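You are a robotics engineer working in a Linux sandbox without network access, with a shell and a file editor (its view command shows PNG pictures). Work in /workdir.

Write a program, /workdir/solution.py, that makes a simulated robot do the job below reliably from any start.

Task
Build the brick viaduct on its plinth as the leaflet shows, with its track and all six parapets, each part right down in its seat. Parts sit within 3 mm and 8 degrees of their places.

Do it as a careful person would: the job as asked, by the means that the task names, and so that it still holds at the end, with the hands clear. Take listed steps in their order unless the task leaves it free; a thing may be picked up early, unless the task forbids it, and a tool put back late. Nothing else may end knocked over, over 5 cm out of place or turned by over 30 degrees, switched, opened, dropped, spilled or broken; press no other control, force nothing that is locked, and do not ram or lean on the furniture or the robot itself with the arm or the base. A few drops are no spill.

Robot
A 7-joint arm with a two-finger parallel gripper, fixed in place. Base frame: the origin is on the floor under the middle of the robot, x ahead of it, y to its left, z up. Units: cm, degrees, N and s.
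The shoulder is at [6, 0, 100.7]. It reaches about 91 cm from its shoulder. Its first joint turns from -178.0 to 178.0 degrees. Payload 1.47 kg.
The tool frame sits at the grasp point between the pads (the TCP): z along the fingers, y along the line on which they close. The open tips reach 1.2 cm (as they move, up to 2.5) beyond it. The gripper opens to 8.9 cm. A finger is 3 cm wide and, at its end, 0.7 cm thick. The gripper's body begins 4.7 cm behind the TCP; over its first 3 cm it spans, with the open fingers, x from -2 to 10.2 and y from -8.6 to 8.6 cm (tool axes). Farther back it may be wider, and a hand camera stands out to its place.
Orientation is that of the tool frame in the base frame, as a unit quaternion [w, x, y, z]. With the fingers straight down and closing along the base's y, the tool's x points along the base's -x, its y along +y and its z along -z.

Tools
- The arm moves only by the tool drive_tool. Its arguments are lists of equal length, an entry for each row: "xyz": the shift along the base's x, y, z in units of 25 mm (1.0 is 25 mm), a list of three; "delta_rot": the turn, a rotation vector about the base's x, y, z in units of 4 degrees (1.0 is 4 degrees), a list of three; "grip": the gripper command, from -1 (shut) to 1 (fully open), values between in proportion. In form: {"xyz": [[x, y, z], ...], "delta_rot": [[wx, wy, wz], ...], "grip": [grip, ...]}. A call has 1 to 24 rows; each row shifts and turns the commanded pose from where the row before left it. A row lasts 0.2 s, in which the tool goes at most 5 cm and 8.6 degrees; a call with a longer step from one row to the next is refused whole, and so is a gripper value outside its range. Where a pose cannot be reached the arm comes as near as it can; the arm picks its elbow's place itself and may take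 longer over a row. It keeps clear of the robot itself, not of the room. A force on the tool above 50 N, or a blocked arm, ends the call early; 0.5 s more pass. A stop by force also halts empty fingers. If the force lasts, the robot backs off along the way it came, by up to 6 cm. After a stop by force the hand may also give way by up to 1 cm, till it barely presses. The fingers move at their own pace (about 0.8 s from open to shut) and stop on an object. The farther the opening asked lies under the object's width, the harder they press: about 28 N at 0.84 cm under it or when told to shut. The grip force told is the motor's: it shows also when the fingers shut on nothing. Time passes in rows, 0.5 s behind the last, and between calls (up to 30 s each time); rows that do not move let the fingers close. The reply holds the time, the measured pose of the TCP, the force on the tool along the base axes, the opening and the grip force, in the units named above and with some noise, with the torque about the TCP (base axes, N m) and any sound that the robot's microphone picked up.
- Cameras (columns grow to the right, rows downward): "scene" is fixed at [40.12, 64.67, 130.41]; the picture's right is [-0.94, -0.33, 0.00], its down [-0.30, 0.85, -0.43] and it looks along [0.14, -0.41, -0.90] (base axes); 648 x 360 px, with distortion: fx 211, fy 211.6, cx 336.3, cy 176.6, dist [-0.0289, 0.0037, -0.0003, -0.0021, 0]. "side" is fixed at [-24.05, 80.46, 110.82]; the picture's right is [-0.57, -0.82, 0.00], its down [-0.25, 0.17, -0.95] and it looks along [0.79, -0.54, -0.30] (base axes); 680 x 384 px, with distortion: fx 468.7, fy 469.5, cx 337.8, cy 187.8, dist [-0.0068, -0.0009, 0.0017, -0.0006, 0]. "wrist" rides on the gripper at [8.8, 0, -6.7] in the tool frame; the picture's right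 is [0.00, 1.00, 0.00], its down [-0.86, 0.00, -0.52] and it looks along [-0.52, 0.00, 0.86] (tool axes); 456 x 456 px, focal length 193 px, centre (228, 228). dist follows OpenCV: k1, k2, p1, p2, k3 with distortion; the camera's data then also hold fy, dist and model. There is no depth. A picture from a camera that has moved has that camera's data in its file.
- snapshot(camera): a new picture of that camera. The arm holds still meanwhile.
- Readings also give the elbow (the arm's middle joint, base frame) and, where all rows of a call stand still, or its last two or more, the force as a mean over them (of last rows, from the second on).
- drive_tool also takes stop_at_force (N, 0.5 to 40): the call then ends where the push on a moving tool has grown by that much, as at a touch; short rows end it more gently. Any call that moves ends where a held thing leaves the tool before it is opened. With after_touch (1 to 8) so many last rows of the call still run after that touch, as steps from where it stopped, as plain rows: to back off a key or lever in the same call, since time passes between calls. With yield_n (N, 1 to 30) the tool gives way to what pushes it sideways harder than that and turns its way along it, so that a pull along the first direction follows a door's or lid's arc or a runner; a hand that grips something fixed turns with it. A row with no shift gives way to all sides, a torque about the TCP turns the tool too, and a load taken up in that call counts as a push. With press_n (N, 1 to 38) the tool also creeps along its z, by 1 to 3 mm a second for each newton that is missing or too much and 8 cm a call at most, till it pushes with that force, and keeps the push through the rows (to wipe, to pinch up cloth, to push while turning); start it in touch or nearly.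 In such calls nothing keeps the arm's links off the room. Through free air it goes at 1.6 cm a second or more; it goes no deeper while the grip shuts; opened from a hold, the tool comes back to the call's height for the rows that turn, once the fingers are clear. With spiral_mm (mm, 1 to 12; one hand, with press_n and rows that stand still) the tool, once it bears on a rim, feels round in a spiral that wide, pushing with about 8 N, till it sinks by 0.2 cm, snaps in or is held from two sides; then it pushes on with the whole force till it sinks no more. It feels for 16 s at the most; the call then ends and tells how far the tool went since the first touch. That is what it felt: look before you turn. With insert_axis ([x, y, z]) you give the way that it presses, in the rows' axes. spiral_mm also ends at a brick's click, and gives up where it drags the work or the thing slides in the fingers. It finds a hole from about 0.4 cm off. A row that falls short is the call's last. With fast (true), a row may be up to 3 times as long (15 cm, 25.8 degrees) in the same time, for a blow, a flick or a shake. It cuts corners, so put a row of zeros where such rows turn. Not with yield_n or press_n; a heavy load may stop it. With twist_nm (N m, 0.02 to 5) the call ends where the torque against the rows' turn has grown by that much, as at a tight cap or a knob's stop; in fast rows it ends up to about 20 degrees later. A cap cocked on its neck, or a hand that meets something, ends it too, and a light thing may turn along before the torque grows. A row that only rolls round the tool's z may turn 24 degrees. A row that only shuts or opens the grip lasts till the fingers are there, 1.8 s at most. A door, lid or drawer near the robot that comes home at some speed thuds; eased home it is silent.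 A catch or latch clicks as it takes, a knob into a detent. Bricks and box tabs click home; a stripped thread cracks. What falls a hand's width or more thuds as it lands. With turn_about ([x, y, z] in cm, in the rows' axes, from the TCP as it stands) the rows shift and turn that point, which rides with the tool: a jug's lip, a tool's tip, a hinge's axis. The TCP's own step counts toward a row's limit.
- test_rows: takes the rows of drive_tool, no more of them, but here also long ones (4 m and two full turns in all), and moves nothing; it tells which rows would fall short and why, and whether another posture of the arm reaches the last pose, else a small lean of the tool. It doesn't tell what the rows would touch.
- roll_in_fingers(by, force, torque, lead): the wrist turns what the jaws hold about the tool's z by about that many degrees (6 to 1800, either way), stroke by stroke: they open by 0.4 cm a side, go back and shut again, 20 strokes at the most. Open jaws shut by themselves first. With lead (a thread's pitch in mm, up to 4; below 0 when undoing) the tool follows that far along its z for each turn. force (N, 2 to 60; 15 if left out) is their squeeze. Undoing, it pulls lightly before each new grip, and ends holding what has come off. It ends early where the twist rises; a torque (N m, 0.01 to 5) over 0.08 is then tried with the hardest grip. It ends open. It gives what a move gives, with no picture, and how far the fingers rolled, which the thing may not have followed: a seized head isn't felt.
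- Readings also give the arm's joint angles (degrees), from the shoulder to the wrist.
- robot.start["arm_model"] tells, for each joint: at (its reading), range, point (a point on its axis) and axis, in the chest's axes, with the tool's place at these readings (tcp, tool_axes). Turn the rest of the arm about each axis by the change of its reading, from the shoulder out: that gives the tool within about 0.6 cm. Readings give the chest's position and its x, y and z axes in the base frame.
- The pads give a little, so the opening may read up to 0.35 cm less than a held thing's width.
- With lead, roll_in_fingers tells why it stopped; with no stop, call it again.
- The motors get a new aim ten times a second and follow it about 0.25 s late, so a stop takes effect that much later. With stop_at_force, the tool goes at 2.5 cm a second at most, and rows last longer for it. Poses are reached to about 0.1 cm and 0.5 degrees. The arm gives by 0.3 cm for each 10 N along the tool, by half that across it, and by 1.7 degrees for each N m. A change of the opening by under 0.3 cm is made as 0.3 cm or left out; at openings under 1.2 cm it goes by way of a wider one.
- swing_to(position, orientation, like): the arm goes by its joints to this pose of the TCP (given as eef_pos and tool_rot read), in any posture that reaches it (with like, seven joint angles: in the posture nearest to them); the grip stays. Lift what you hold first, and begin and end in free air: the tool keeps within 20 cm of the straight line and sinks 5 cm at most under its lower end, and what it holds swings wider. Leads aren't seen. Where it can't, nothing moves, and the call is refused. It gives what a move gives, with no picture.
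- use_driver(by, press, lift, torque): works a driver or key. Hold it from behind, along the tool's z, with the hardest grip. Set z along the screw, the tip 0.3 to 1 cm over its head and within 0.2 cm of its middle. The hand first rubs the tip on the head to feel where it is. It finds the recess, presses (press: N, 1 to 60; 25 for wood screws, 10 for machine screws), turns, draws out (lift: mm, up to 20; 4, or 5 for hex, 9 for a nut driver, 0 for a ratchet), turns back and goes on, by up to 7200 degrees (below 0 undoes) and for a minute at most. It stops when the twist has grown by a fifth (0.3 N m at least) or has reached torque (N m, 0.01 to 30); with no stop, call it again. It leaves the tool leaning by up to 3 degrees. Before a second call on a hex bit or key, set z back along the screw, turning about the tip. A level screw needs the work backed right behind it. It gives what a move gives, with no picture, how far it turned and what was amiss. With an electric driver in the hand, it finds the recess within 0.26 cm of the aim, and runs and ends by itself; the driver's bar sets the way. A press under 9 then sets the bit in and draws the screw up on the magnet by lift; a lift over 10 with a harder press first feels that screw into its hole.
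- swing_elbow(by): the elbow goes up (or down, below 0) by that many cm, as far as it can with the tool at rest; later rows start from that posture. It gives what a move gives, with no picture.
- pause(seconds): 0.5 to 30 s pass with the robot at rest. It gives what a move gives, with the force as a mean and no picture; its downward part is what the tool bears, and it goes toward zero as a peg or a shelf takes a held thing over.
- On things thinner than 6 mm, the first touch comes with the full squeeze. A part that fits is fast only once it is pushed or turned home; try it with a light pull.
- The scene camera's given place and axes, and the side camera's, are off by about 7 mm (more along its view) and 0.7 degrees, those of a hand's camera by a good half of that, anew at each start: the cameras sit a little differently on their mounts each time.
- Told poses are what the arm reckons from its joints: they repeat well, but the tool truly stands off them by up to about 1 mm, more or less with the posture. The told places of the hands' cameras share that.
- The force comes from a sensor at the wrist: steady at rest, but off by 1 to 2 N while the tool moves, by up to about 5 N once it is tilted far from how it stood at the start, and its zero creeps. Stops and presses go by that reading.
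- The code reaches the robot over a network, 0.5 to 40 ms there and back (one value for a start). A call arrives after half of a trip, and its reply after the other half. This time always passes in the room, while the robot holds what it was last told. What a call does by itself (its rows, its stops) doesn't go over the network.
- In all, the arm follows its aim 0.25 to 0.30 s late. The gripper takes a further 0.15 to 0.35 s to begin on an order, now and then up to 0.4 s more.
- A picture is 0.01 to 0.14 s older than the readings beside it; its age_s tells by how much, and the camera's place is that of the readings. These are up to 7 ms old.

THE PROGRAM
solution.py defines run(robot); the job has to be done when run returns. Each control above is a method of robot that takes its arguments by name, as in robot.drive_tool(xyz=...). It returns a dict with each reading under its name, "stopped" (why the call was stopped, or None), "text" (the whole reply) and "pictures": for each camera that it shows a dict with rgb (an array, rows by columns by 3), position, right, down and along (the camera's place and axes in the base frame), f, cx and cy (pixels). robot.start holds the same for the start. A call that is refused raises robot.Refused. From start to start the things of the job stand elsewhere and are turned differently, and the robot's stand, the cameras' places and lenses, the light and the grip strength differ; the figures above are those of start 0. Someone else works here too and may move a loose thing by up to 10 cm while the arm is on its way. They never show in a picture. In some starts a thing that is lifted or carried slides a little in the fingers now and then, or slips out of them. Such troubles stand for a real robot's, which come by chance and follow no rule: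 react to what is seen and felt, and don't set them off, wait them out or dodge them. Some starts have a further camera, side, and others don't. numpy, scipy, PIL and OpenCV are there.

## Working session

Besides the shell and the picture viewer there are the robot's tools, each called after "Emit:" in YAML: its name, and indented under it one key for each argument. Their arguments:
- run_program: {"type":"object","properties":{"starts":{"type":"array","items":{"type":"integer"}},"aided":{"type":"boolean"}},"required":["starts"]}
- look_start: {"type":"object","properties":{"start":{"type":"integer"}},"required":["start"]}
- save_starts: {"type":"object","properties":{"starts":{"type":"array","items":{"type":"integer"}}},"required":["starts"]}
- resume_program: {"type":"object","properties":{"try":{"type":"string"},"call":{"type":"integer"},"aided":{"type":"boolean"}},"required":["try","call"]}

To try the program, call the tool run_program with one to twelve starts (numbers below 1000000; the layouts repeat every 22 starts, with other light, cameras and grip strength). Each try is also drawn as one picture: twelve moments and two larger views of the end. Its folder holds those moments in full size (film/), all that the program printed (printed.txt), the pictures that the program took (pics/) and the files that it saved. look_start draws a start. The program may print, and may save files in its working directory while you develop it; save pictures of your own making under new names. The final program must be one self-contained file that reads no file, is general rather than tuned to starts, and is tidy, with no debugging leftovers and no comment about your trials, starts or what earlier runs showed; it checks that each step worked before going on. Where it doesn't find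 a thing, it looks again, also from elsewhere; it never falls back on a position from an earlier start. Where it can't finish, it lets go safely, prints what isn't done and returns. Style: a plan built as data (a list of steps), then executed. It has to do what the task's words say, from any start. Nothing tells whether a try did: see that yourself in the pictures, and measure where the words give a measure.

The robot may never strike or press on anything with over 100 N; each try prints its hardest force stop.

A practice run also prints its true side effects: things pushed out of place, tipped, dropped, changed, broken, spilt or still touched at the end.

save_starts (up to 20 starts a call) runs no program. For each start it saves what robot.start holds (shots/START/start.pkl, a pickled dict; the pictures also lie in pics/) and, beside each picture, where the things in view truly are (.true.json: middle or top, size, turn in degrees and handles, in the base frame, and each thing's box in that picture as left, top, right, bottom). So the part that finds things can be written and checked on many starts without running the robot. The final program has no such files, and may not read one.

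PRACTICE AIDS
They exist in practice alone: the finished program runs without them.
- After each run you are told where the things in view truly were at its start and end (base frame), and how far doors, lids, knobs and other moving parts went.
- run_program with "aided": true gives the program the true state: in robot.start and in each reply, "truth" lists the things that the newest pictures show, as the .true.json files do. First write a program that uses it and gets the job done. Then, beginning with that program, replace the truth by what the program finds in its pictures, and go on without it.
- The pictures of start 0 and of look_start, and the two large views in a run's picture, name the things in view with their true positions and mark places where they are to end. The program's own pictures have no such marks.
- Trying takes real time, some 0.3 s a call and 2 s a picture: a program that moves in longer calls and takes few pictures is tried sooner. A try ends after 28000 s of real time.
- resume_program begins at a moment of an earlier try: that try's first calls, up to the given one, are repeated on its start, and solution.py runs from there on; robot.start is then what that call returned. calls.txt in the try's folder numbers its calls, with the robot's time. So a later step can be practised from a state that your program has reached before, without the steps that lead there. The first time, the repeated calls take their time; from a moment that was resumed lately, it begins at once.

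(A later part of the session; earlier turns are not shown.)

```bash
cd /workdir && cat src/i_build.py
```

```text
# ------------------------------------------------------------------------------------ the plan

Step = namedtuple("Step", "name kind place rests_on beside")
SPANS = {"left": -9.0, "middle": 0.0, "right": 9.0}
LEGS = ["left abutment", "left pier", "right pier", "right abutment"]

PLAN = [
    Step("left abutment", "abutment", shift(-14.5, 0, 1.4), [], []),
    Step("right abutment", "abutment", shift(14.5, 0, 1.4) @ spin(Z, 180), [], []),
    Step("left pier", "pier", shift(-4.5, 0, 1.4), [], []),
    Step("right pier", "pier", shift(4.5, 0, 1.4), [], []),
    *(Step(f"{span} arch", "arch", shift(x, 0, 7.55), LEGS[i:i + 2], []) for i, (span, x) in enumerate(SPANS.items())),
    Step("middle deck", "deck", shift(0, 0, 11.95), ["middle arch"], []),
    Step("left deck", "deck", shift(-9.01, 0, 11.95), ["left arch"], ["middle deck"]),
    Step("right deck", "deck", shift(9.01, 0, 11.95), ["right arch"], ["middle deck"]),
    Step("left track", "track", shift(-6.8, 0, 12.9), ["left deck", "middle deck"], []),
    Step("right track", "track", shift(6.8, 0, 12.9), ["right deck", "middle deck"], ["left track"]),
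    *(Step(f"{side} {span} parapet", "parapet", shift(x, y, 12.75), [f"{span} deck"], [])
      for side, y in (("far", 2.3), ("near", -2.3)) for span, x in SPANS.items()),
]
PLACES = {step.name: step.place for step in PLAN}

# Offsets to try, in turn, when a part lands on its seat's rim or on a neighbour's end. The second one is
# wide of the seat, and so tells how high the rim is for a part that may have slid in the fingers.
ALONG_FIRST = [(0, 0), (0, 0.4), (0, 0), (-0.15, 0), (0.15, 0), (0, 0.12), (0, -0.12),
               (-0.3, 0), (0.3, 0), (0, 0.24), (0, -0.24)]
ACROSS_FIRST = [(0, 0), (0, 0.3), (0, 0), (0, -0.12), (0, 0.12), (-0.1, 0), (0.1, 0), (-0.1, -0.12), (0.1, 0.12),
                (-0.1, 0.12), (0.1, -0.12), (-0.2, 0), (0.2, 0), (0, -0.24), (0, 0.24)]
END_PROBES = np.outer((0, 0, -0.07, 0.07, -0.14, 0.14, -0.04, 0.04, -0.24, 0.24, -0.36, 0.36), (1, 0))

# Per kind: the height over its seat from which it is lined up, how proud the fingers may have to let it go,
# how high it stands on the seat's rim, the height above which it has landed on a neighbour's end instead,
# the rim probes, whether the seat is an open channel, and where along it the part is pressed home.
Fit = namedtuple("Fit", "hover proud rim end_stop probes channel presses")
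FITS = {
    "abutment": Fit(1.8, 0, 0.7, np.inf, ALONG_FIRST, False, (-0.5,)),
    "pier": Fit(1.8, 0, 0.7, np.inf, ALONG_FIRST, False, (0,)),
    "arch": Fit(6.2, 0, 4.7, np.inf, ALONG_FIRST, False, (0,)),
    "deck": Fit(2.0, 0, 0.4, 0.7, ACROSS_FIRST, False, (0,)),
    "track": Fit(2.0, 0.25, 0.38, 0.47, ACROSS_FIRST, True, (-4.5, 4.5)),
    "parapet": Fit(2.4, 0, 0.38, 1.1, ACROSS_FIRST, False, (-2.6, 2.6)),
}
TOO_LOW, TOO_HIGH = -0.15, 0.1
TRIES_PER_STEP = 20
ROUNDS = 3


# --------------------------------------------------------------------------------- doing the job

class Builder:
    def __init__(self, robot):
        self.hand = Hand(robot)
        self.world = World(self.hand, PLAN)
        self.planner = Planner(self.world)
        self.pressed_in_vain = set()

    def seat_of(self, step, view=None):
        """Where the step's part belongs, going by its neighbours, as seen in this view if one is given."""
        world, seats = self.world, []
        guides = [(world.seated[name], PLACES[name]) for name in step.rests_on + step.beside if name in world.seated]
        for guide, place in guides or [(Body(PLINTH, world.site), np.eye(4))]:
            if view:
                others = [body for body in world.fixed() + [self.hand.load] if body.distance(guide) > 1e-6]
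                guide = fit_edges(guide, [view], others, (0.1, 0.1, 0.005, 0.02, 0.02, 0.4), radii=(2.5, 2, 1.5))[0]
            seats += [pose @ invert(place) @ step.place for pose in (guide.pose, guide.pose @ spin(Z, 180))
                      if pose[:3, 0] @ (world.site @ place)[:3, 0] > 0]
        seat = world.site @ step.place
        move = np.mean([(other - seat)[:3, 3] for other in seats], 0) * (0.8, 0.8, 0)
        return shift(move) @ seat @ spin(Z, np.mean([turn_between(seat, other)[2] for other in seats]))

    def check_hold(self, view, skew=False):
        """Finds how the held part sits in the fingers: it may have slid down or swivelled between the pads."""
        hand, world = self.hand, self.world
        load, axes = hand.held.at(view.tool @ hand.held.pose), view.tool[:3, :3]
        known = world.fixed() + world.loose
        evidence = Evidence(world, [view], known, grounded=False)
        pads, down = apply(view.tool, 2 * Z), axes[2, 1] * axes[:, 1] - Z
        poses = np.array([[shift(drop * down) @ about(pads, spin(axes[:, 1], swivel)) @ load.pose
                           for drop in np.arange(0, 2.5, 0.15)] for swivel in range(-12, 13, 3)])
        scores = evidence.score(load, poses.reshape(-1, 4, 4)).reshape(poses.shape[:2])
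        starts = [(load, (0.12, 0.06, 0.05, 0.3, 0.5, 0.4), 0.1)]
        starts += [(load.at(poses[row, scores[row].argmax()]), (0.1, 0.06, 0.12, 0.3, 1.5, 0.4), -0.045 * abs(row - 4))
                   for row in {4, *np.argsort(-scores.max(1))[:3]}]
        starts += [(start, (0.5, 0.2, 0.5, 6, 8, 6), 0.07)
                   for start in ([load, evidence.search(load, reach=0.5, rounds=9)] if skew else [])]
        fits = []
        for start, slack, bonus in starts:
            seen, support = fit_edges(start, [view], known, slack, axes, (2.5, 2, 1.5, 1.5))
            fits.append((support + bonus + 0.3 * evidence.quality(seen)[0], support, seen))
        _, support, seen = max(fits, key=lambda fit: fit[0])
        if DEBUG: DEBUG('hold', hand.held, load.at(invert(view.tool) @ seen.pose), [round(f[0],2) for f in fits]+[support])
        if support > 0.4:
            hand.held = seen.at(invert(view.tool) @ seen.pose)

    def sight(self, body):
        """A last look at a part from where the hand is about to go down on it."""
        view = self.hand.look(self.world.mount)
        others = self.world.fixed() + [other for other in self.world.loose if other is not body]
        seen, support = fit_edges(body, [view], others, (0.15, 0.15, 0.02, 0.3, 0.3, 1), radii=(3, 2, 1.5))
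        if DEBUG: DEBUG('sight', body, seen, support)
        if support < 0.4 and len(view.edges_of(body, others)[0]) > 25:
            raise Setback(f"the {body.kind} is not where it was", body)
        return seen if support > 0.5 else body

    def take(self, transfer):
        hand, world, grasp = self.hand, self.world, transfer.grasp
        self.planner.failed.append(transfer.body.pose @ grasp.pose)
        hand.spread(transfer.opening, world.obstacles())
        hand.travel(transfer.body.pose @ grasp.pose @ shift(0, 0, -STAND_OFF), world.obstacles())
        body = self.sight(transfer.body)
        tool = body.pose @ grasp.pose
        hand.centre_on(tool @ shift(0, 0, -STAND_OFF))
        end, thin = hand.aim @ shift(0, 0, STAND_OFF), body.middle[2] - body.bottom < 0.58
        if hand.drive(shift(0, 0, 0.4 * thin) @ end, step=0.4, touch=5):
            if np.linalg.norm((hand.pose - tool)[:3, 3]) > 0.3:
                raise Setback(f"the fingers met something on the way to the {body.kind}", transfer.body)
            hand.drive(hand.aim @ shift(0, 0, -0.12))
        elif thin:
            body = self.gauge(body, end, world.obstacles(without=[transfer.body]))
        least = grasp.width if grasp.square else body.shape.size[np.abs(grasp.pose[:3, 1]).argmax()]
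        hand.grip(least - 1.3)
        width = hand.reading["width"]
        if not max(least - 0.45, 0.25) < width < grasp.width + 0.3 or hand.reading["grip_force"] < 8:
            raise Setback(f"the fingers missed the {body.kind}", transfer.body)
        held = invert(hand.pose) @ body.pose
        if grasp.square or width < least + 0.03:
            closing = held[:3, np.abs(held[1, :3]).argmax()]
            held = about(apply(held, body.shape.middle), aligning(closing * np.sign(closing[1]), Y)) @ held
            held[1, 3] -= np.mean(pad_contact(body.shape, invert(held) @ shift(0, 0, tip_reach(width)))[:2])
        world.loose.remove(transfer.body)
        hand.held = body.at(held)
        way_out = self.planner.way_out(transfer.body, grasp, world.obstacles())
        if hand.nudge(0, 0, LIFT, step=0.4, touch=20) or (way_out.any() and hand.nudge(way_out, step=0.4, touch=6)):
            world.loose.append(self.let_go(0.4))
            raise Setback(f"the {body.kind} does not come free", world.loose[-1])
        self.planner.forget(transfer.body)

    def gauge(self, body, tool, obstacles):
        """Brings the open fingers to a thin part at a height that is taken from the ground beside it."""
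        hand, rise = self.hand, 0.0
        if clearance(hand.solids(shift(0, 0, -1.2) @ tool), obstacles) < 0:
            rise = hand.feel(obstacles)
            if DEBUG: DEBUG('gauge', round(rise, 2))
        rise = rise if abs(rise) < 0.4 else 0.0
        hand.drive(shift(0, 0, rise) @ tool, step=0.4)
        return body.at(shift(0, 0, rise) @ body.pose)

    def let_go(self, side, sweep=False):
        """Opens a little and draws back; returns the part where it was left.

        With sweep, the open fingers first push it to and fro, so that it drops off its seat's rim.
        """
        hand = self.hand
        body = hand.load
        hand.grip(max(hand.reading["width"] + 0.1 + 2 * side, 1.3))
        if sweep:
            low = shift(0, 0, -0.2) @ hand.aim
            hand.drive(*(low @ shift(0, y, 0) for y in (0, side + 0.22, -side - 0.2, side + 0.05, 0)), step=0.15)
        hand.drive(hand.aim @ shift(0, 0, -STAND_OFF), step=1.0)
        return body

    def put_down_here(self):
        """Lowers the held part onto whatever is under it, and lets go."""
        self.hand.feel(self.world.obstacles(), beyond=3.0)
        self.world.loose.append(self.let_go(0.6))

    def stand(self, wish=None, skew=False):
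        """Stands the held part on the board, at the wished place if it can, and looks how it has come to rest."""
        hand, world = self.hand, self.world
        hand.drive(*(pose for pose, _ in hand.arm.rise(hand.aim, hand.angles, hand.aim[2, 3] + 2)))
        self.check_hold(hand.look(world.mount), skew)
        grasp = Grasp(invert(hand.held.pose), hand.reading["width"], True, 0)
        spots = self.planner.free_spots(hand.load)
        if wish is not None:
            spots.insert(0, shift(*(wish.middle - world.site[:3, 3]) * (1, 1, 0)) @ world.site)
        place = self.planner.place_for(hand.load, grasp, spots)
        if place is None:
            self.put_down_here()
            raise Setback("there is no good place to put a part down", world.loose[-1])
        goal = place[1]
        hand.travel(shift(0, 0, 3) @ goal @ invert(hand.held.pose), world.obstacles())
        self.check_hold(hand.look(world.mount))
        hand.drive(shift(0, 0, 2.5) @ goal @ invert(hand.held.pose), step=0.4, touch=3)
        rise = hand.feel(world.obstacles(), beyond=2.0)
        if DEBUG: DEBUG('stand', hand.load, round(rise, 2))
        body = self.let_go(0.6)
        world.loose.append(levelled(body, world.site[2, 3]))
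        world.inspect(world.loose[-1])

    def insert(self, step, goal):
        """Lines the held part up over its seat and lowers it, feeling round if it lands on the rim."""
        hand, world, fit = self.hand, self.world, FITS[step.kind]
        flip = spin(Z, 180 * (goal[:3, 0] @ self.seat_of(step)[:3, 0] < 0))
        hand.travel(shift(0, 0, fit.hover) @ goal @ invert(hand.held.pose), world.obstacles())
        rims, on_end, height = [], 0, fit.hover
        while len(rims) < len(fit.probes) and on_end < len(END_PROBES):
            view = hand.look(world.mount)
            self.check_hold(view)
            seat = self.seat_of(step, view)
            tool = seat @ shift(*END_PROBES[on_end] + fit.probes[len(rims)], 0) @ flip @ invert(hand.held.pose)
            hover = shift(0, 0, height) @ tool
            if np.linalg.norm(turn_between(hand.aim, tool)) > 15 or clearance(hand.solids(hover), world.obstacles()) < -0.3:
                break
            hand.centre_on(hover)
            gap = hand.sink_to(tool[2, 3])
            if DEBUG: DEBUG('insert', step, [on_end, len(rims)], gap, '', seat)
            sunk = gap < 0.6 * fit.rim or hand.pose[2, 3] < max(rims, default=-np.inf) - 0.75 * fit.rim
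            if sunk or (fit.channel and gap < fit.end_stop):
                return self.let_go(0.4, sweep=not sunk)
            if gap < fit.end_stop:
                rims.append(hand.pose[2, 3])
            elif rims:
                rims.append(-np.inf)
            else:
                on_end += 1
            height = max(height, min(gap + min(fit.rim, 0.8) + 0.4, fit.hover + 2))
            hand.nudge(0, 0, tool[2, 3] + height - hand.aim[2, 3], step=1.0)
        raise Setback(f"the {step.name} does not go into its seat", part(step.kind, goal))

    def touch_top(self, body, along, obstacles):
        """Presses on a part with the shut fingers, which stay there; tells how much higher it is than thought."""
        hand = self.hand
        top = apply(body.pose, body.shape.hull[1] * Z + along * X)
        lengthwise = body.pose[:3, 0] * (1, 1, 0) * np.sign(body.pose[:3, 0] @ hand.aim[:3, 0])
        above = shift(top + (1.3 + tip_reach(0)) * Z) @ frame(np.column_stack(
            [unit(lengthwise), np.cross(-Z, unit(lengthwise)), -Z]))
        if np.linalg.norm(turn_between(hand.aim, above)) < 45 and np.linalg.norm((above - hand.aim)[:3, 3]) < 10:
            hand.drive(shift(0, 0, max(above[2, 3] - hand.aim[2, 3], 0)) @ hand.aim, above, step=2.0)
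        else:
            hand.travel(above, obstacles)
        hand.grip(0)
        return hand.feel(obstacles)

    def press(self, body, along, obstacles):
        """Presses a part down and, if it stands a little proud, rubs it to and fro till it sinks in."""
        hand = self.hand
        rise = self.touch_top(body, along, obstacles)
        if TOO_HIGH < rise < 0.9 and not FITS[body.kind].channel:
            if DEBUG: DEBUG('rub', round(rise, 2))
            rubs = [(0, 0), (0, 0.3), (0, -0.3), (0, 0), (0.3, 0), (-0.3, 0), (0, 0)]
            hand.drive(*(hand.aim @ shift(*rub, 0.12) for rub in rubs), step=0.15)
            hand.nudge(0, 0, 0.6)
            rise = hand.feel(obstacles)
        return rise

    def press_home(self, body):
        """Presses on a part in its seat; tells whether it stands at the right height wherever it is pressed on."""
        obstacles = np.concatenate([self.world.obstacles(), body.solids()])
        rises = [self.press(body, along, obstacles) for along in FITS[body.kind].presses]
        self.hand.nudge(0, 0, 3)
        if DEBUG: DEBUG('judge', None, body, 0, rises)
        return TOO_LOW < min(rises) and max(rises) < TOO_HIGH

    def verify(self, step, body):
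        """Makes sure that a part is in its seat and right down; if not, it counts as loose."""
        world, down = self.world, self.press_home(body)
        world.unseat(step.name)
        off = invert(world.site @ step.place) @ body.pose
        if not down or (FITS[step.kind].channel and (abs(off[0, 3]) > 0.2 or abs(off[1, 0]) > 0.03)):
            world.loose.append(body)
            self.pressed_in_vain.add(step.name)
            raise Setback(f"the {step.name} is not right in its seat", body)
        world.seated[step.name] = body
        world.trust(step.name)

    def as_seated(self, step, body):
        """A part that has been let go in its seat, where the hand camera now shows it."""
        hand, world = self.hand, self.world
        body = levelled(body, (world.site @ step.place)[2, 3])
        return fit_edges(body, [hand.look(world.mount)], world.fixed(), (0.1, 0.1, 0.005, 0.02, 0.02, 0.5),
                         radii=(2.5, 2, 1.5))[0]

    def verify_doubted(self):
        """Presses once more what may have been hit or has not shown, once nothing can be lying on it."""
        world = self.world
        if not world.missing() and not any(map(world.is_at_viaduct, world.loose)):
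            for step in world.top_steps():
                if step.name in world.doubted:
                    self.verify(step, world.seated[step.name])

    def set_fingers_down(self, tool):
        """Brings the shut fingers down at a pose till they touch; tells how much higher than thought that was."""
        hand, obstacles = self.hand, self.world.obstacles()
        hand.spread(0, obstacles)
        hand.travel(shift(0, 0, HOVER) @ tool @ shift(0, 0, -STAND_OFF), obstacles)
        if hand.drive(shift(0, 0, HOVER) @ tool, step=0.4, touch=4):
            raise Setback("the fingers met something on their way down")
        return hand.feel(obstacles, beyond=1.0)

    def drag(self, body, tool, move):
        """Presses the shut fingers on a part and slides it along."""
        hand, world = self.hand, self.world
        if np.isfinite(self.set_fingers_down(tool)):
            hand.nudge(0, 0, -0.1)
            world.loose.remove(body)
            body = body.at(shift(hand.wipe(move, 4)) @ body.pose)
            world.loose.append(body)
        world.inspect(body)

    def push(self, body, tool, move):
        """Sets the shut fingers down behind a part and pushes it along, just clear of the ground."""
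        hand = self.hand
        self.planner.failed.append(body.pose)
        if -0.6 < self.set_fingers_down(tool) < 0.25:
            hand.nudge(0, 0, 0.25)
            hand.nudge(move, step=0.2, touch=4)
            hand.nudge(-0.4 * unit(move))
        hand.nudge(0, 0, 3)
        self.world.inspect(body)

    def carry_out(self, move, step):
        if isinstance(move, (Drag, Push)):
            self.planner.tried.append(move)
            (self.drag if isinstance(move, Drag) else self.push)(*move)
        elif move.seats:
            self.take(move)
            self.verify(step, self.as_seated(step, self.insert(step, move.goal)))
        else:
            self.take(move)
            self.stand(move.body.at(move.goal), skew=not move.grasp.square)

    def seems_seated(self, body, step):
        """Whether a loose part is so near to a step's place that pressing on it may be all it needs."""
        return (body.kind == step.kind and step.name not in self.pressed_in_vain and tilt_of(body.pose[:3, 2]) < 10
                and body.offset(part(step.kind, self.seat_of(step))) < 0.9)

    def next_step(self, tries):
        """The first open step that has tries left; one whose part seems to be in place goes ahead."""
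        steps = [step for step in self.world.open_steps() if tries[step.name] < TRIES_PER_STEP]
        return max(steps, key=lambda step: any(self.seems_seated(body, step) for body in self.world.loose), default=None)

    def advance(self, step, attempt):
        """Moves one part: into the step's seat, or else to where that is easier."""
        world, planner, proud = self.world, self.planner, FITS[step.kind].proud
        seat = part(step.kind, self.seat_of(step))
        above = seat.at(shift(0, 0, 0.5) @ seat.pose).hull()
        in_the_way = [body for body in world.loose if clearance(body.solids(), above) < 0]
        if not in_the_way and step.kind in world.missing() and self.press_home(seat):
            world.seated[step.name] = seat
            return
        if not in_the_way and not any(body.kind == step.kind for body in world.loose):
            raise Setback(f"no {step.kind} is in sight")
        body = in_the_way[0] if in_the_way else planner.easiest(step.kind, seat.pose, proud)
        if self.seems_seated(body, step):
            world.loose.remove(body)
            self.verify(step, self.as_seated(step, body))
            return
        self.pressed_in_vain.discard(step.name)
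        if body.pose[2, 2] < 0.9999 and body not in world.fresh and not (body := world.inspect(body, 50 * attempt)):
            return
        clear_seat = body.kind != step.kind or (attempt % 4 == 3 and world.is_aloft(body))
        move = planner.aside(body, [seat.middle]) if clear_seat else None
        if move is None and body.kind == step.kind:
            move = planner.choose(body, seat.pose, proud)
        if DEBUG: DEBUG('plan', step, body, move)
        if move is None:
            planner.failed.append(shift(body.middle))
            raise Setback(f"the {body.kind} can be neither grasped nor pushed", body)
        self.carry_out(move, step)

    def recover(self, setback, attempt):
        """Frees the hand, and looks for whatever has gone astray."""
        hand, world = self.hand, self.world
        if hand.held is not None:
            self.stand()
        else:
            hand.grip(max(hand.reading["width"] + 1.2 * (hand.reading["grip_force"] > 5), hand.order))
            with contextlib.suppress(Setback):
                hand.drive(hand.aim @ shift(0, 0, -STAND_OFF), step=1.0)
        if setback.body is None or world.is_at_viaduct(setback.body):
            world.doubted |= set(world.seated)
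        if setback.body is not None:
            world.inspect(setback.body, 50 * attempt)
        elif not world.missing():
            world.look_over(turn=25 * attempt)
        for look in (world.survey, world.look_over):
            if world.missing() or world.belied:
                look(turn=25 * attempt)

    def carefully(self, action, attempt):
        """Does an action, and clears up after it if it goes wrong; tells whether it went well."""
        try:
            action()
            return True
        except Setback as first:
            setback = first
        for retry in range(3):
            print(setback)
            try:
                self.recover(setback, attempt + retry)
                break
            except Setback as further:
                setback = further
        if self.hand.held is not None:
            self.put_down_here()
        return False

    def check_over(self, attempt):
        """Looks the viaduct over, and presses what is then in doubt."""
        self.world.look_over(turn=30 * attempt)
        self.verify_doubted()

    def explore(self):
        """Finds the board and the parts, from other viewpoints if that goes wrong."""
        for attempt in range(ROUNDS - 1):
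            try:
                return self.world.explore(turn=20 * attempt)
            except Setback as setback:
                print(setback)
                self.withdraw()
        return self.world.explore(turn=-20)

    def build(self):
        """Works through the plan, and again through whatever a check then finds amiss."""
        world, tries = self.world, Counter()
        self.explore()
        for attempt in range(ROUNDS):
            while step := self.next_step(tries):
                self.carefully(lambda: self.advance(step, tries[step.name]), tries[step.name])
                self.carefully(self.verify_doubted, tries[step.name])
                tries[step.name] += 1 if any(body.kind == step.kind for body in world.loose) else 5
            if self.carefully(lambda: self.check_over(attempt), attempt) and not world.open_steps():
                return
            tries = Counter({name: min(count, TRIES_PER_STEP - 4) for name, count in tries.items()})

    def withdraw(self):
        """Lets go of whatever is held, and lifts the open hand clear."""
        hand = self.hand
        if hand.held is not None:
            self.put_down_here()
        with contextlib.suppress(Setback):
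            hand.drive(*(pose for pose, _ in hand.arm.rise(hand.aim, hand.angles, hand.robot.start["eef_pos"][2])))
        hand.grip(OPEN)


def run(robot):
    builder = Builder(robot)
    for action in (builder.build, builder.withdraw):
        try:
            action()
        except (Setback, robot.Refused) as trouble:
            print(f"given up: {trouble}")
    left = [step.name for step in PLAN if step.name not in builder.world.seated]
    print("not done: " + ", ".join(left) if left else "the viaduct is built")
```

```bash
cd /workdir && sed -n 1,300p src/h_plan.py
```

```text
# ------------------------------------------------------------------------------ choosing a grasp

Grasp = namedtuple("Grasp", "pose width square cost")
Transfer = namedtuple("Transfer", "body grasp opening goal seats cost")
Drag = namedtuple("Drag", "body tool move")
Push = namedtuple("Push", "body tool move")
STAND_OFF, LIFT, HOVER = 4.0, 1.5, 1.0
WIDEST = 7.5


def quarter_turns(kind, up):
    """The axes of a part that can come to point up instead of this one, by a quarter turn in the fingers."""
    return [sign * np.cross(axis, up) for axis in np.eye(3)[SHAPES[kind].size < WIDEST] if axis @ up == 0
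            for sign in (1, -1)]


@functools.cache
def turns_to_upright(kind, *up):
    reached, turns = [np.array(up)], 0
    while not any(direction[2] == 1 for direction in reached):
        reached, turns = [after for before in reached for after in quarter_turns(kind, before)], turns + 1
    return turns


def up_axis(body, leave_out=None):
    """The part's own axis, with its sign, that points up the most."""
    up = body.pose[2, :3] * (np.arange(3) != leave_out)
    return np.sign(up) * (np.arange(3) == np.abs(up).argmax())


def pad_contact(shape, tool):
    """Where the pads of a tool at this pose in the part's frame meet it: ends along y, area and middle."""
    points, _, _, area = shape.fine_skin
    x, y, z = apply(invert(tool), points).T
    under = (np.abs(x) < 1.3) & (z < 0) & (z > -2.8)
    if under.sum() < 10:
        return 0.0, 0.0, 0.0, shape.middle
    low, high = y[under].min(), y[under].max()
    sides = under & (y < low + 0.06), under & (y > high - 0.06)
    return low, high, area * min(side.sum() for side in sides), sum(points[side].mean(0) for side in sides) / 2


def grasps_along(shape, axis, up, approach, closing, offsets):
    """Grasps across one axis, over the face that looks along up, at several places and depths."""
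    across = np.eye(3)[axis]
    along, sideways = np.cross(across, up), np.cross(closing, approach)
    height, length = shape.size @ np.abs(up), shape.size @ np.abs(along)
    skew = np.degrees(np.arccos(min(abs(closing @ across), 1)))
    if height < 1 and skew >= 1:
        return
    deepest = height - min(0.2, 0.25 * height)
    depths = (0.65, 0.85, 1.1, 1.5) if height < 3 else (1.4, 2.2, 3.2, 4.2)
    for offset, depth in itertools.product(offsets, np.unique(np.minimum(depths, deepest))):
        tip = shape.middle + up * (height / 2 - depth + 1.5 * abs(sideways @ up))
        tip += along * (offset * length + (approach @ along) * min(1.2, depth / 2))
        tool = frame(np.column_stack([sideways, closing, approach]), tip)
        low, high, area, middle = pad_contact(shape, tool)
        if area > 0.08 if skew < 1 else np.ptp(pad_contact(shape, tool @ shift(0, 0, -0.15))[:2]) > 0.95 * shape.size[axis]:
            tool = tool @ shift(0, (low + high) / 2, -tip_reach(min(high - low, OPEN)))
            cost = 0.35 * abs((middle - shape.middle) @ along) + 0.7 * (axis != 1)
            cost += 0.8 / depth + (0.7 / np.sqrt(area) if skew < 1 else 1 + (skew / 18) ** 2)
            yield from (Grasp(tool @ spin(Z, side), high - low, skew < 1, cost) for side in (0, 180))


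def skew_turns(across, outward):
    """Tool orientations that lean away from the robot: straight outward, or about a level closing line near across."""
    for tilt, roll in itertools.product((0, 7, 15, 25, 35, 45), range(0, 180, 12)):
        yield spin(np.cross(outward, Z), tilt) @ spin(Z, roll) @ spin(X, 180)
    for yaw, tilt in itertools.product((-26, -14, 14, 26), (-32, -20, 20, 32)):
        turn = spin(Z, np.degrees(np.arctan2(across[1], across[0])) + 90 + yaw) @ spin(X, 180) @ spin(Y, tilt)
        if turn[:3, 2] @ outward > 0.1:
            yield turn


def grasps_of(body, outward=None):
    """Ways to hold a part, as tool poses in its frame.

    Square grasps lie flat on two faces. Given the way out from the robot, skew ones are added,
    which keep the tool upright or lean it outward whichever way the part lies.
    """
    grasps = []
    for axis in np.flatnonzero(body.shape.size < WIDEST):
        across = np.eye(3)[axis]
        for quarter, tilt in itertools.product(range(0, 360, 90), (0, 10, -10, 20, -20, 32, -32, 44, -44)):
            up = apply(spin(across, quarter), np.roll(across, 1)).round()
            approach = apply(spin(across, tilt), -up)
            if abs(body.pose[2, axis]) < 0.72 and body.pose[2, :3] @ approach < -0.3:
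                grasps += grasps_along(body.shape, axis, up, approach, across, (0, 0.18, -0.18, 0.33, -0.33))
        for turn in skew_turns(body.pose[:3, axis], outward) if outward is not None else ():
            _, closing, approach = (invert(body.pose) @ turn)[:3, :3].T
            if 0.66 < abs(closing[axis]) < 0.995:
                grasps += grasps_along(body.shape, axis, up_axis(body, axis), approach, closing, (0, 0.25, -0.25))
    return grasps


def slant_cost(tool):
    return (tilt_of(-tool[:3, 2]) / 35) ** 2


def rises_for(tool):
    """Heights at which to check a way straight up; a slanted finger could catch on a ledge between coarse ones."""
    return (3, 7, 12, 17) if tilt_of(-tool[:3, 2]) < 4 else np.arange(1.2, 18, 1.2)


def way_in(tool):
    """Poses that the hand passes on its way to a grasp and away from it."""
    way = [tool @ shift(0, 0, -back) for back in (0, STAND_OFF / 2, STAND_OFF)]
    return np.array(way + [shift(0, 0, rise) @ pose for pose in (way[0], way[-1]) for rise in rises_for(tool)])


def fingertip_at(point, turn):
    """The pose of the shut hand, turned so, that has its lowest spot at the point."""
    corners = apply(turn, box_corners(finger_boxes(0)[:2]).reshape(-1, 3))
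    return shift(point - corners[corners[:, 2] < corners[:, 2].min() + 0.2].mean(0)) @ turn


def pushers(point, length):
    """Poses of the shut hand at a point, square to a length; upright ones first."""
    heading = np.degrees(np.arctan2(length[1], length[0]))
    leans = [np.eye(4)] + [spin(apply(spin(Z, heading + way), X), tilt)
                           for tilt in (10, 18, 27, 38) for way in range(0, 360, 90)]
    for lean, roll in itertools.product(leans, (0, 180, 90, 270)):
        yield fingertip_at(point, lean @ spin(Z, heading + roll) @ spin(X, 180))


def odd_pushers(body, obstacles, tries=15000):
    """Free poses of the shut hand round about the upper side of a part, at any lean."""
    points, normals, _, _ = body.shape.skin
    for point in apply(body.pose, RANDOM.choice(points[normals @ body.pose[2, :3] > 0.3], tries)):
        x, y, way, tilt, roll = RANDOM.uniform((-2, -2, 0, 0, 0), (2, 2, 360, 48, 360))
        tool = fingertip_at(point + (x, y, 0), spin(Z, way) @ spin(X, tilt) @ spin(Z, roll) @ spin(X, 180))
        if clearance(solids(hand_boxes(0), tool), obstacles, 0.1) > 0.05:
            yield tool


def landed(tool, body):
    """The pose at which the shut fingers come down on a part from near this one, or None if they miss it."""
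    tool, own = shift(0, 0, 1) @ tool, body.solids()
    inner, whole = (free_fall(solids(finger_boxes(0)[:2] * share, tool), own, 2.0) for share in ((0.8, 0.6, 1), 1))
    return shift(0, 0, -whole) @ tool if inner < 2.0 and whole < 1.6 else None


def rights(transfer):
    """Whether a transfer brings its part nearer to upright."""
    before, after = (up_axis(transfer.body.at(pose)) for pose in (transfer.body.pose, transfer.goal))
    return turns_to_upright(transfer.body.kind, *after) < turns_to_upright(transfer.body.kind, *before)


class Planner:
    """Chooses how to take a part and where to put it: in its seat if it can, else nearer to that."""

    def __init__(self, world, heeds_loose=True):
        self.world, self.arm, self.heeds_loose = world, world.hand.arm, heeds_loose
        self.failed, self.tried = [], []

    def obstacles(self, body):
        return self.world.obstacles(without=[body] if self.heeds_loose else self.world.loose)

    def bearing(self, pose):
        return unit((pose[:3, 3] - self.arm.points[0]) * (1, 1, 0))

    def reach(self, point):
        return np.linalg.norm((point - self.arm.points[0])[:2])

    def failures_at(self, body):
        return [pose for pose in self.failed if np.linalg.norm(pose[:3, 3] - body.middle) < body.shape.size.max() / 2 + 2]

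    def forget(self, body):
        here = self.failures_at(body)
        self.failed = [pose for pose in self.failed if not any(pose is other for other in here)]

    def reach_cost(self, tool, obstacles, lift):
        """The cost of a pose and of the ways to it and from it, or None."""
        arm, stand_off = self.arm, tool @ shift(0, 0, -STAND_OFF)
        if (angles := arm.solve(tool)) is None or arm.solve(shift(0, 0, lift) @ tool, angles) is None:
            return None
        if (back := arm.solve(stand_off, angles)) is None or len(arm.rise(stand_off, back, stand_off[2, 3] + 3)) < 2:
            return None
        top = arm.rise(tool, angles, max(tool[2, 3], self.world.site[2, 3] + 18) + 6)[-1][0]
        if clearance(arm.forearm(angles), obstacles) < 1 or clearance(solids(hand_boxes(3), top), obstacles) < 2:
            return None
        return arm.strain(angles)

    def room(self, tool, width, obstacles, sides):
        """The widest of the openings that leaves the hand room on its way in, and a cost for tightness."""
        if clearance(solids(hand_boxes(max(width + 2 * sides[-1], 1.3), width), tool), obstacles, 0.2) < 0.1:
            return None, None
        way = way_in(tool)
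        for side in sides:
            opening = max(width + 2 * side, 1.3)
            gap = clearance(solids(hand_boxes(opening, width), way), obstacles, 0.5)
            if gap > 0.1 and opening < OPEN:
                return opening, 1.5 * (0.5 - gap) + 0.8 * (sides[0] - side)
        return None, None

    def is_under_cover(self, body):
        """Whether a part that lies on the ground would catch on an arch or a deck if it were lifted."""
        cover = [other.solids() for other in self.world.seated.values() if other.kind in ("arch", "deck")]
        if not cover or self.world.is_aloft(body):
            return False
        now, lifted = (clearance(solids(body.shape.boxes, [shift(0, 0, rise) @ body.pose for rise in rises]),
                                 np.concatenate(cover), 0.3) for rises in ([0], range(1, 14)))
        return lifted < now - 0.15

    def way_out(self, body, grasp, obstacles):
        """The level move that takes a part, once it is lifted a little, out from under the viaduct, or None."""
        if not self.is_under_cover(body):
            return np.zeros(3)
        carried = np.concatenate([body.solids(), solids(hand_boxes(grasp.width), body.pose @ grasp.pose)])
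        for line, sign in itertools.product((unit(length_of(body) * (1, 1, 0)), self.world.site[:3, 1]), (-1, 1)):
            for move in np.outer(np.arange(1, 15), sign * line):
                rows, moved = carried.copy(), body.at(shift(move + LIFT * Z) @ body.pose)
                rows[:, 0] += move + LIFT * Z
                if clearance(rows, obstacles, 0.2) < 0.1 or self.arm.solve(moved.pose @ grasp.pose) is None:
                    break
                if not self.is_under_cover(moved.at(shift(-sign * line) @ moved.pose)):
                    return move
        return None

    def picks(self, body, grasps, obstacles, extra_cost=lambda grasp: 0):
        """The grasps that can be had on the part as it lies, cheapest first, with opening and cost."""
        own, covered, beyond_reach = body.solids(), self.is_under_cover(body), set()
        may_graze = body.kind == "parapet" and self.world.is_aloft(body)
        costs = [grasp.cost + slant_cost(body.pose @ grasp.pose) + extra_cost(grasp) for grasp in grasps]
        for index in np.argsort(costs):
            if np.isinf(costs[index]):
                return
            grasp = grasps[index]
            tool = body.pose @ grasp.pose
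            if (spot := tuple(np.round(np.r_[tool[:3, 3] / 0.7, 10 * tool[:3, :2].ravel()]))) in beyond_reach:
                continue
            opening, tightness = self.room(tool, grasp.width, obstacles, (0.9, 0.6, 0.35))
            if not opening and may_graze and grasp.square:
                opening, tightness = self.room(shift(0, 0, 0.2) @ tool, grasp.width, obstacles, (0.6, 0.35))[0], 2.0
            if not opening or clearance(solids(hand_boxes(grasp.width + 0.4 if grasp.square else opening), tool), own) < 0.1:
                continue
            if (strain := self.reach_cost(tool, obstacles, 5)) is None:
                beyond_reach.add(spot)
            elif not covered or self.way_out(body, grasp, obstacles) is not None:
                again = sum(abs(tool[:3, 1] @ pose[:3, 1]) ** 4 * (1 + (np.abs(tool - pose).max() < 0.6)) / 2
                            for pose in self.failures_at(body))
                yield grasp, opening, costs[index], tightness + strain + 2.5 * again

    def to_seat(self, body, seat, proud):
        """The best transfer of a part into its seat, where it may be let go that much proud."""
        obstacles, best = self.obstacles(body), None
        goals = [way.pose for way in body.at(seat).ways_round()]

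        def at_seat(grasp):
            tool = seat @ grasp.pose
            return slant_cost(tool) if grasp.square and tilt_of(-tool[:3, 2]) < 40 else np.inf

        for grasp, opening, base, extra in self.picks(body, grasps_of(body), obstacles, at_seat):
            if best and base > best.cost:
                break
            for goal in goals:
                tool = shift(0, 0, proud) @ goal @ grasp.pose
                release, tightness = self.room(tool, grasp.width, obstacles, (0.4,))
                if release and (strain := self.reach_cost(tool, obstacles, 7)) is not None:
                    roll = np.linalg.norm(turn_between(body.pose, goal)) / 400
                    if not best or base + extra + tightness + strain + roll < best.cost:
                        best = Transfer(body, grasp, opening, goal, True, base + extra + tightness + strain + roll)
        return best

    def to_channel(self, body, seat):
        """For a track in its channel: a push on its end if it lies flat, else a grasp that lines it up as it shuts."""
        goal = min(body.at(seat).ways_round(), key=body.distance)
        off = invert(goal.pose) @ body.pose
        x, y, z = apply(off, body.shape.middle) - body.shape.middle
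        if body.kind != "track" or off[2, 2] < 0.95 or abs(off[1, 0]) > 0.14 or max(abs(x) / 4, abs(y), abs(z)) > 1:
            return None
        (length, width, _), obstacles = body.shape.size, self.obstacles(body)
        turns = sorted((goal.pose @ spin(X, 180) @ spin(Z, side) for side in (0, 180)),
                       key=lambda turn: np.linalg.norm(turn_between(self.world.hand.aim, turn)))
        along = goal.pose[:3, 0] * np.sign(x)
        if abs(x) > 0.15 and body.distance(goal.at(goal.pose @ shift(x, 0, 0))) < 0.3:
            for turn in turns:
                tool = shift((abs(x) + length / 2 + 2.0) * along + (0.2 + tip_reach(0)) * Z) @ turn
                move = -(abs(x) + 0.55) * along
                if self.can_sink(self.world.obstacles(), tool) and self.can_slide(obstacles, tool, move):
                    return Push(body, tool, move)
        for turn in turns:
            tool = shift(abs(x) * along + (0.37 + tip_reach(width)) * Z) @ turn
            opening = self.room(tool, width, obstacles, (abs(y) + 0.8,))[0]
            if opening and self.reach_cost(tool, obstacles, 5) is not None:
                return Transfer(body, Grasp(invert(body.pose) @ tool, width, True, 0), opening, goal.pose, True, 0)
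        return None

    def free_spots(self, body, avoid=()):
        """Roomy places on the board at a handy reach, clear of the points to avoid."""
        obstacles, spots = self.obstacles(body)[len(SURROUNDINGS):], []
        for x, y in itertools.product(range(-39, 40, 3), np.arange(-17, 9, 2.5)):
            place = self.world.site @ shift(x, y, 0)
            gaps = [clearance(solids(np.array([[(-0.1, -0.1, low), (0.1, 0.1, 15)]]), place), obstacles, enough)
                    for low, enough in ((0.1, 8), (3, 14))]
            if gaps[0] > 3 and all(np.linalg.norm((place[:3, 3] - point)[:2]) > 15 for point in avoid):
                rim = max(6 - min(BOARD_X[1] - abs(x), y - BOARD_Y[0], BOARD_Y[1] - y), 0)
                way = np.linalg.norm(place[:3, 3] - body.middle)
                spots.append((abs(self.reach(place[:3, 3]) - 52) / 4 - sum(gaps) + way / 40 + 2 * rim, place))
        chosen = []
```

```bash
cd /workdir && sed -n 300,570p src/h_plan.py; cat dq.sh dg.sh
```

```text
        chosen = []
        for _, place in sorted(spots, key=lambda spot: spot[0]):
            if len(chosen) < 12 and all(np.linalg.norm((place - other)[:3, 3]) > 5.5 for other in chosen):
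                chosen.append(place)
        return chosen

    def rests(self, body, grasp):
        """The ways to stand a part held so, cheapest first; one that is not nearer to upright is dear."""
        now = turns_to_upright(body.kind, *up_axis(body))
        hand = apply(grasp.pose, box_corners(hand_boxes(grasp.width + 1.2, grasp.width))) - body.shape.middle
        ways = [(9 * (now > 0) + 1.5, frame(body.pose[:3, :3]))]
        for up in np.vstack([np.eye(3), -np.eye(3)]):
            better = turns_to_upright(body.kind, *up) < max(now, 1)
            if ((better or 0.9 < up @ body.pose[2, :3] < 0.999) and up @ grasp.pose[:3, 2] < -0.25
                    and (hand @ up).min() > 0.1 - body.shape.size @ np.abs(up) / 2):
                ways.append((0 if better else 10, aligning(up, Z)))
        return sorted(((cost + 0.6 * slant_cost(turn @ grasp.pose), turn) for cost, turn in ways), key=lambda way: way[0])

    def can_go_on(self, body, obstacles):
        """Whether a part that is stood so is upright, or can be taken for its next quarter turn."""
        up = up_axis(body)
        now = turns_to_upright(body.kind, *up)
        for after in quarter_turns(body.kind, up):
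            across = np.cross(up, after)
            if turns_to_upright(body.kind, *after) < now:
                tip = body.shape.middle + (up + after) * (body.shape.size / 2 - 0.3)
                tool = body.pose @ frame(np.column_stack([unit(up - after), across, -unit(up + after)]), tip)
                width = body.shape.size @ np.abs(across)
                for pose in (tool @ spin(Z, side) @ shift(0, 0, -tip_reach(width)) for side in (0, 180)):
                    if self.room(pose, width, obstacles, (0.6,))[0] and self.reach_cost(pose, obstacles, 5) is not None:
                        return True
        return now == 0

    def overhang(self, body):
        """How far a thin part that stands on its end would reach past the board's long edges if it fell over."""
        thin, height = body.shape.size.argmin(), body.shape.size @ np.abs(up_axis(body))
        if height < 10 * body.shape.size[thin]:
            return 0
        ends = apply(invert(self.world.site), body.middle + np.outer((-1, 1), 1.3 * height * body.pose[:3, thin]))
        return max(BOARD_Y[0] - ends[:, 1].min(), ends[:, 1].max() - BOARD_Y[1], 0)

    def place_for(self, body, grasp, spots, limit=np.inf):
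        """The cost and the pose of the best place on the board for a part held so, or None."""
        obstacles, best = self.obstacles(body), None
        for (base, turn), (rank, spot), yaw in itertools.product(
                self.rests(body, grasp), enumerate(spots), range(0, 360, 30)):
            if base + 0.2 * rank > limit - 0.3:
                continue
            stood = body.at(spot @ spin(Z, yaw) @ turn @ shift(-body.shape.middle))
            stood = stood.at(shift(0, 0, spot[2, 3] - stood.bottom) @ stood.pose)
            if self.elbow_room(stood, obstacles) < 1.5:
                continue
            tool = stood.pose @ grasp.pose
            release, tightness = self.room(tool, grasp.width, obstacles, (0.6,))
            if release and (strain := self.reach_cost(tool, obstacles, 4)) is not None:
                cost = base + 0.2 * rank + tightness + strain + 0.5 * abs(self.bearing(tool) @ tool[:3, 1])
                cost += self.overhang(stood)
                if cost < limit:
                    cost += 4 * (not self.can_go_on(stood, obstacles)) + 0.3 * RANDOM.random()
                if cost < limit:
                    limit, best = cost, (cost, stood.pose)
        return best

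    def to_board(self, body, avoid=()):
        """The best transfer to a free place on the board."""
        spots, best, tried = self.free_spots(body, avoid), None, Counter()
        for grasp, opening, base, extra in self.picks(body, grasps_of(body, self.bearing(body.pose)), self.obstacles(body),
                                                      lambda grasp: self.rests(body, grasp)[0][0]):
            if (best and base > best.cost - 0.5) or tried.total() > 30:
                break
            if tried[turn := tuple(grasp.pose[:3, :3].round(1).ravel())] < 2:
                tried[turn] += 1
                taking = base + extra - self.rests(body, grasp)[0][0]
                if place := self.place_for(body, grasp, spots, best.cost - taking if best else np.inf):
                    best = Transfer(body, grasp, opening, place[1], False, taking + place[0])
        return best

    def laid_flat(self, body):
        """The part set flat on the board or on the table, or None if it would lie across an edge."""
        x, y, _ = apply(invert(self.world.site) @ body.pose, box_corners(body.shape.hull)).T
        on_board = (np.abs(x) < BOARD_X[1]) & (y > BOARD_Y[0]) & (y < BOARD_Y[1])
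        if on_board.any() != on_board.all() or y.min() < TABLE_FRONT + 0.8 or np.abs(x).max() > 54:
            return None
        return levelled(body, self.world.site[2, 3] - BOARD_THICKNESS * (not on_board.all()))

    def slid(self, body, move):
        """The part as it would lie after a move: flat, or still across an edge that the move follows; else None."""
        moved = body.at(shift(move) @ body.pose)
        follows = abs(unit(move) @ self.world.site[:3, 0]) > 0.999 and self.laid_flat(body) is None
        return self.laid_flat(moved) or (moved if follows else None)

    def elbow_room(self, body, obstacles):
        """How much free ground a part would have round it, up to 4 cm; off the board that counts for less."""
        flat = self.laid_flat(body)
        if flat and flat.bottom > self.world.site[2, 3] - 0.1:
            return clearance(flat.hull(), obstacles[len(SURROUNDINGS):], 4)
        if flat:
            return clearance(flat.hull(), np.delete(obstacles, 1, 0), 4) - 3
        return clearance(body.hull(), obstacles[len(SURROUNDINGS):], 4) - 9

    def can_push(self, obstacles, *poses):
        return (clearance(solids(hand_boxes(0), poses), obstacles, 0.1) > 0.05
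                and self.reach_cost(poses[-1], obstacles, 4) is not None)

    def can_sink(self, obstacles, tool):
        """Whether the shut hand can come in to over a pose and sink to it; no pose is tried twice."""
        way = [shift(0, 0, rise) @ tool @ shift(0, 0, -STAND_OFF) for rise in rises_for(tool)]
        way += [shift(0, 0, HOVER) @ tool @ shift(0, 0, -back) for back in (STAND_OFF, STAND_OFF / 2, 0)]
        return all(np.abs(tool - move.tool).max() > 0.3 for move in self.tried) and self.can_push(obstacles, *way, tool)

    def can_slide(self, obstacles, tool, move):
        return self.can_push(obstacles, *between(tool, shift(move) @ tool, 2.0))

    @staticmethod
    def free_moves(body, line, obstacles):
        """The moves along a line, up to the first that takes the part into something."""
        def gap(move):
            return clearance(body.at(shift(move + 0.2 * Z) @ body.pose).hull(), obstacles, 0.0)

        jammed = gap(0 * Z) - 0.05
        return itertools.takewhile(lambda move: gap(move) > jammed, line)

    def awkwardness(self, body, obstacles):
        """A cost for a place that is cramped or far out."""
        room = self.elbow_room(body, obstacles) + clearance(body.hull(), self.world.leaflet.solids(), 4)
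        return 0.3 * max(self.reach(body.middle) - 64, 0) - room

    def slides(self, body, obstacles):
        """The straight moves that are open to a part, the best first; if it can be grasped, only to better places."""
        limit = self.awkwardness(body, obstacles) - 0.3 if any(self.picks(body, grasps_of(body), obstacles)) else np.inf
        options, moves = [], []
        for heading in range(0, 360, 15):
            direction = apply(spin(Z, heading), self.world.site[:3, 0])
            for move in self.free_moves(body, np.outer(np.arange(1.5, 38, 1.5), direction), obstacles):
                if (moved := self.slid(body, move)) and (cost := self.awkwardness(moved, obstacles)) < limit:
                    options.append((cost + 0.06 * np.linalg.norm(move) + 0.3 * RANDOM.random(), move))
        for _, move in sorted(options, key=lambda option: option[0]):
            if len(moves) < 40 and all(np.linalg.norm(move - other) > 2 for other in moves):
                moves.append(move)
        return moves

    def to_shove(self, body):
        """A push from behind the upper end of a part that leans lengthwise, to make it drop flat."""
        length = length_of(body)
        if abs(unit(length)[2]) < 0.07:
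            return None
        length *= -np.sign(length[2])
        ahead, obstacles = unit(length * (1, 1, 0)), self.world.obstacles()
        corners = apply(body.pose, box_corners(body.shape.hull))
        end = corners[(corners - body.middle) @ length < 0]
        for back in (1.5, 2.3):
            for tool in pushers(np.r_[end[:, :2].mean(0), end[:, 2].min() + 0.35] - back * ahead, length):
                move = (back + 2) * ahead
                if self.can_sink(obstacles, tool) and self.can_slide(self.obstacles(body), tool, move):
                    return Drag(body, tool, move)
        return None

    def budges(self, body, obstacles):
        """The short moves that are open to a part on top of the viaduct; one toward the deck's edge comes first."""
        x, y, _ = apply(invert(self.world.site), body.middle)
        along, outward = self.world.site[:3, 0], self.world.site[:3, 1] * np.sign(y)
        lines = [np.outer((0.45, 0.9, 1.35)[:1 + 2 * (abs(y) < 1.2)], outward), np.outer((0.45, 0.9, 1.35), -outward)]
        lines += [np.outer(np.arange(1.5, 11 - sign * x, 1.5), sign * along) for sign in (1, -1)]
        return [move for line in lines for move in self.free_moves(body, line, obstacles)]

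    def to_turn(self, body):
        """A pull on the near end of a part that lies far out, to make it point at the robot: the hand leans that way."""
        outward, obstacles = self.bearing(body.pose), self.obstacles(body)
        length = length_of(body) * np.sign(length_of(body) @ outward)
        if self.reach(body.middle) < 68 or unit(length) @ outward > 0.85 or self.laid_flat(body) is None:
            return None
        inward, far_end = unit(np.cross(length, np.cross(length, outward))), body.middle + length / 2
        side = body.middle - 0.35 * length - inward * (body.shape.size @ np.abs(inward @ body.pose[:3, :3])) / 2
        for angle, back in itertools.product((30, 20, 12), (1.4, 2.2, 3.0)):
            turned = body.at(about(far_end, spin(unit(np.cross(inward, length)), angle)) @ body.pose)
            if self.laid_flat(turned) and clearance(turned.hull(), obstacles[len(SURROUNDINGS):]) > 0.2:
                move = inward * (back - 0.8 + 0.8 * np.linalg.norm(length) * np.tan(np.radians(angle)))
                for tool in pushers(np.r_[side[:2], body.bottom + 0.2] - back * inward, length):
                    if self.can_sink(self.world.obstacles(), tool) and self.can_slide(obstacles, tool, move):
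                        return Push(body, tool, move)
        return None

    def draggers(self, body, obstacles):
        """Lists of poses in which the shut hand can press on a part: square to it, from its middle out; then any."""
        def usable(poses, count):
            tools = (landed(pose, body) for pose in poses)
            return list(itertools.islice((tool for tool in tools if tool is not None and self.can_sink(obstacles, tool)), count))

        length = length_of(body)
        top, across = body.middle + Z * (body.shape.size @ np.abs(up_axis(body))) / 2, unit(np.cross(length, Z))
        spots = (top + along * length + side * across for side in (0, 1.5, -1.5, 2.7, -2.7) for along in (0, 0.35, -0.35))
        yield list(itertools.islice((tool for spot in spots for tool in usable(pushers(spot, length), 5)), 15))
        yield sorted(usable(odd_pushers(body, obstacles), 30), key=lambda tool: np.linalg.norm(apply(tool, tip_reach(0) * Z) - top))

    def drags(self, body, obstacles):
        """The drags that can be made on a part, the best first; directions that have failed twice are left out."""
        aloft = self.world.is_aloft(body)
        shunned = obstacles if aloft else np.concatenate([obstacles, self.world.berth()])
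        in_vain = [drag.move for drag in self.tried if drag.body.kind == body.kind and drag.body.offset(body) < 0.8]
        moves = self.budges(body, obstacles) if aloft else [
            move for move in self.slides(body, obstacles) if sum(unit(move) @ unit(other) > 0.8 for other in in_vain) < 2]
        for tools in self.draggers(body, shunned) if moves else ():
            for move in moves:
                usable = (Drag(body, tool, move) for tool in tools if self.can_slide(shunned, tool, move))
                yield from itertools.islice(usable, 1)

    def to_drag(self, body):
        """A drag or a push with the shut hand that takes a part to where it can be grasped, or nearer to that."""
        aloft = self.world.is_aloft(body)
        if aloft and body.kind != "parapet":
            return None
        if not aloft and (shove := self.to_shove(body)):
            return shove
        obstacles, fallback = self.obstacles(body), None
        for drag in itertools.islice(self.drags(body, obstacles), 16):
            moved = body.at(shift(drag.move) @ body.pose) if aloft else self.slid(body, drag.move)
            if any(self.picks(moved, grasps_of(moved), obstacles)):
                return drag
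            fallback = fallback or drag
        return (None if aloft else self.to_turn(body)) or fallback

    def aside(self, body, avoid):
        """A move that takes a part out of the way."""
        return self.to_board(body, avoid) or self.to_drag(body)

    def unblock(self, body, seat, proud, liftable):
        """A move for a loose neighbour that is in the way of the transfer that the part needs, or None."""
        alone = Planner(self.world, heeds_loose=False)
        wish = alone.to_seat(body, seat, proud) or alone.to_board(body)
        if wish is None or (liftable and not wish.seats and not rights(wish)):
            return None
        ways = [way_in(pose @ wish.grasp.pose) for pose in [body.pose] * (not (liftable and wish.seats)) + [wish.goal] * wish.seats]
        swept = solids(hand_boxes(wish.opening, wish.grasp.width), np.concatenate(ways))
        for other in sorted(self.world.loose, key=lambda other: clearance(swept, other.hull())):
            if other is not body and clearance(swept, other.hull()) < 0.2:
                if move := self.aside(other, [body.middle, seat[:3, 3]]):
                    return move
        return None

    def easiest(self, kind, seat, proud):
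        """The loose part of that kind to take next."""
        def effort(body):
            if self.world.is_aloft(body) and len(self.failures_at(body)) < 10:
                return 0
            direct = self.to_seat(body, seat, proud)
            return direct.cost if direct else 20 + self.reach(body.middle) + 30 * len(self.failures_at(body))
        return min((body for body in self.world.loose if body.kind == kind), key=effort)

    def choose(self, body, seat, proud):
        """Straight into the seat; else a stop on the board, a neighbour out of the way, or a drag."""
        failures = len(self.failures_at(body))
        may_drag = not self.world.is_at_viaduct(body) or (self.world.is_aloft(body) and abs(body.pose[2, 2]) < 0.5)
        if drag := failures % 4 == 3 and may_drag and self.to_drag(body):
            self.failed.append(drag.tool)
            return drag
        direct, lining_up = self.to_seat(body, seat, proud), self.to_channel(body, seat)
        if lining_up and (not direct or failures % 2):
            return lining_up
        if direct and direct.cost < 6 + 6 * self.world.is_aloft(body):
            return direct
        staged = self.to_board(body)
        if direct:
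            return staged if staged and staged.cost + 4 < direct.cost else direct
        if staged and rights(staged):
            return staged
        return self.unblock(body, seat, proud, staged is not None) or staged or self.to_drag(body)


#!/bin/sh
./dg.sh "$1" $2 $3 | grep -v "insert.*gap -\?0.[01]\| judge.*\[-\?0.0[0-9]*\(,-\?0.0[0-9]*\)\?\]\|seat cost [012]\|insert \[0,0\]\| stand .* -\?0.0"
#!/bin/sh
# compact diag: dg.sh run [from] [to]
for d in /workdir/runs/$1; do echo "== $d"; awk -v f=${2:-0} -v t=${3:-99999} '$1>=f && $1<=t' $d/diag.txt | grep -v "confirm\| seen \|REFUSED swing\| gauge -\?0.0" | grep -v "hold \[-\?0.0[0-9]*, -\?0.0[0-9]*, -\?0.0[0-9]*\] \[-\?0\.[0-9], -\?0\.[0-9], -\?0\.[0-9]\]" | grep -v "sight \[.*\] 0\.[5-9]" | sed 's/, /,/g; s/  */ /g; s/PLAN [a-z ]* \([a-z]*(\)/P \1/; s/\(\.[0-9]\)[0-9]\([, ]\)\(.*t[0-9]*)\)/\1\2\3/' | cut -c1-125; done
```

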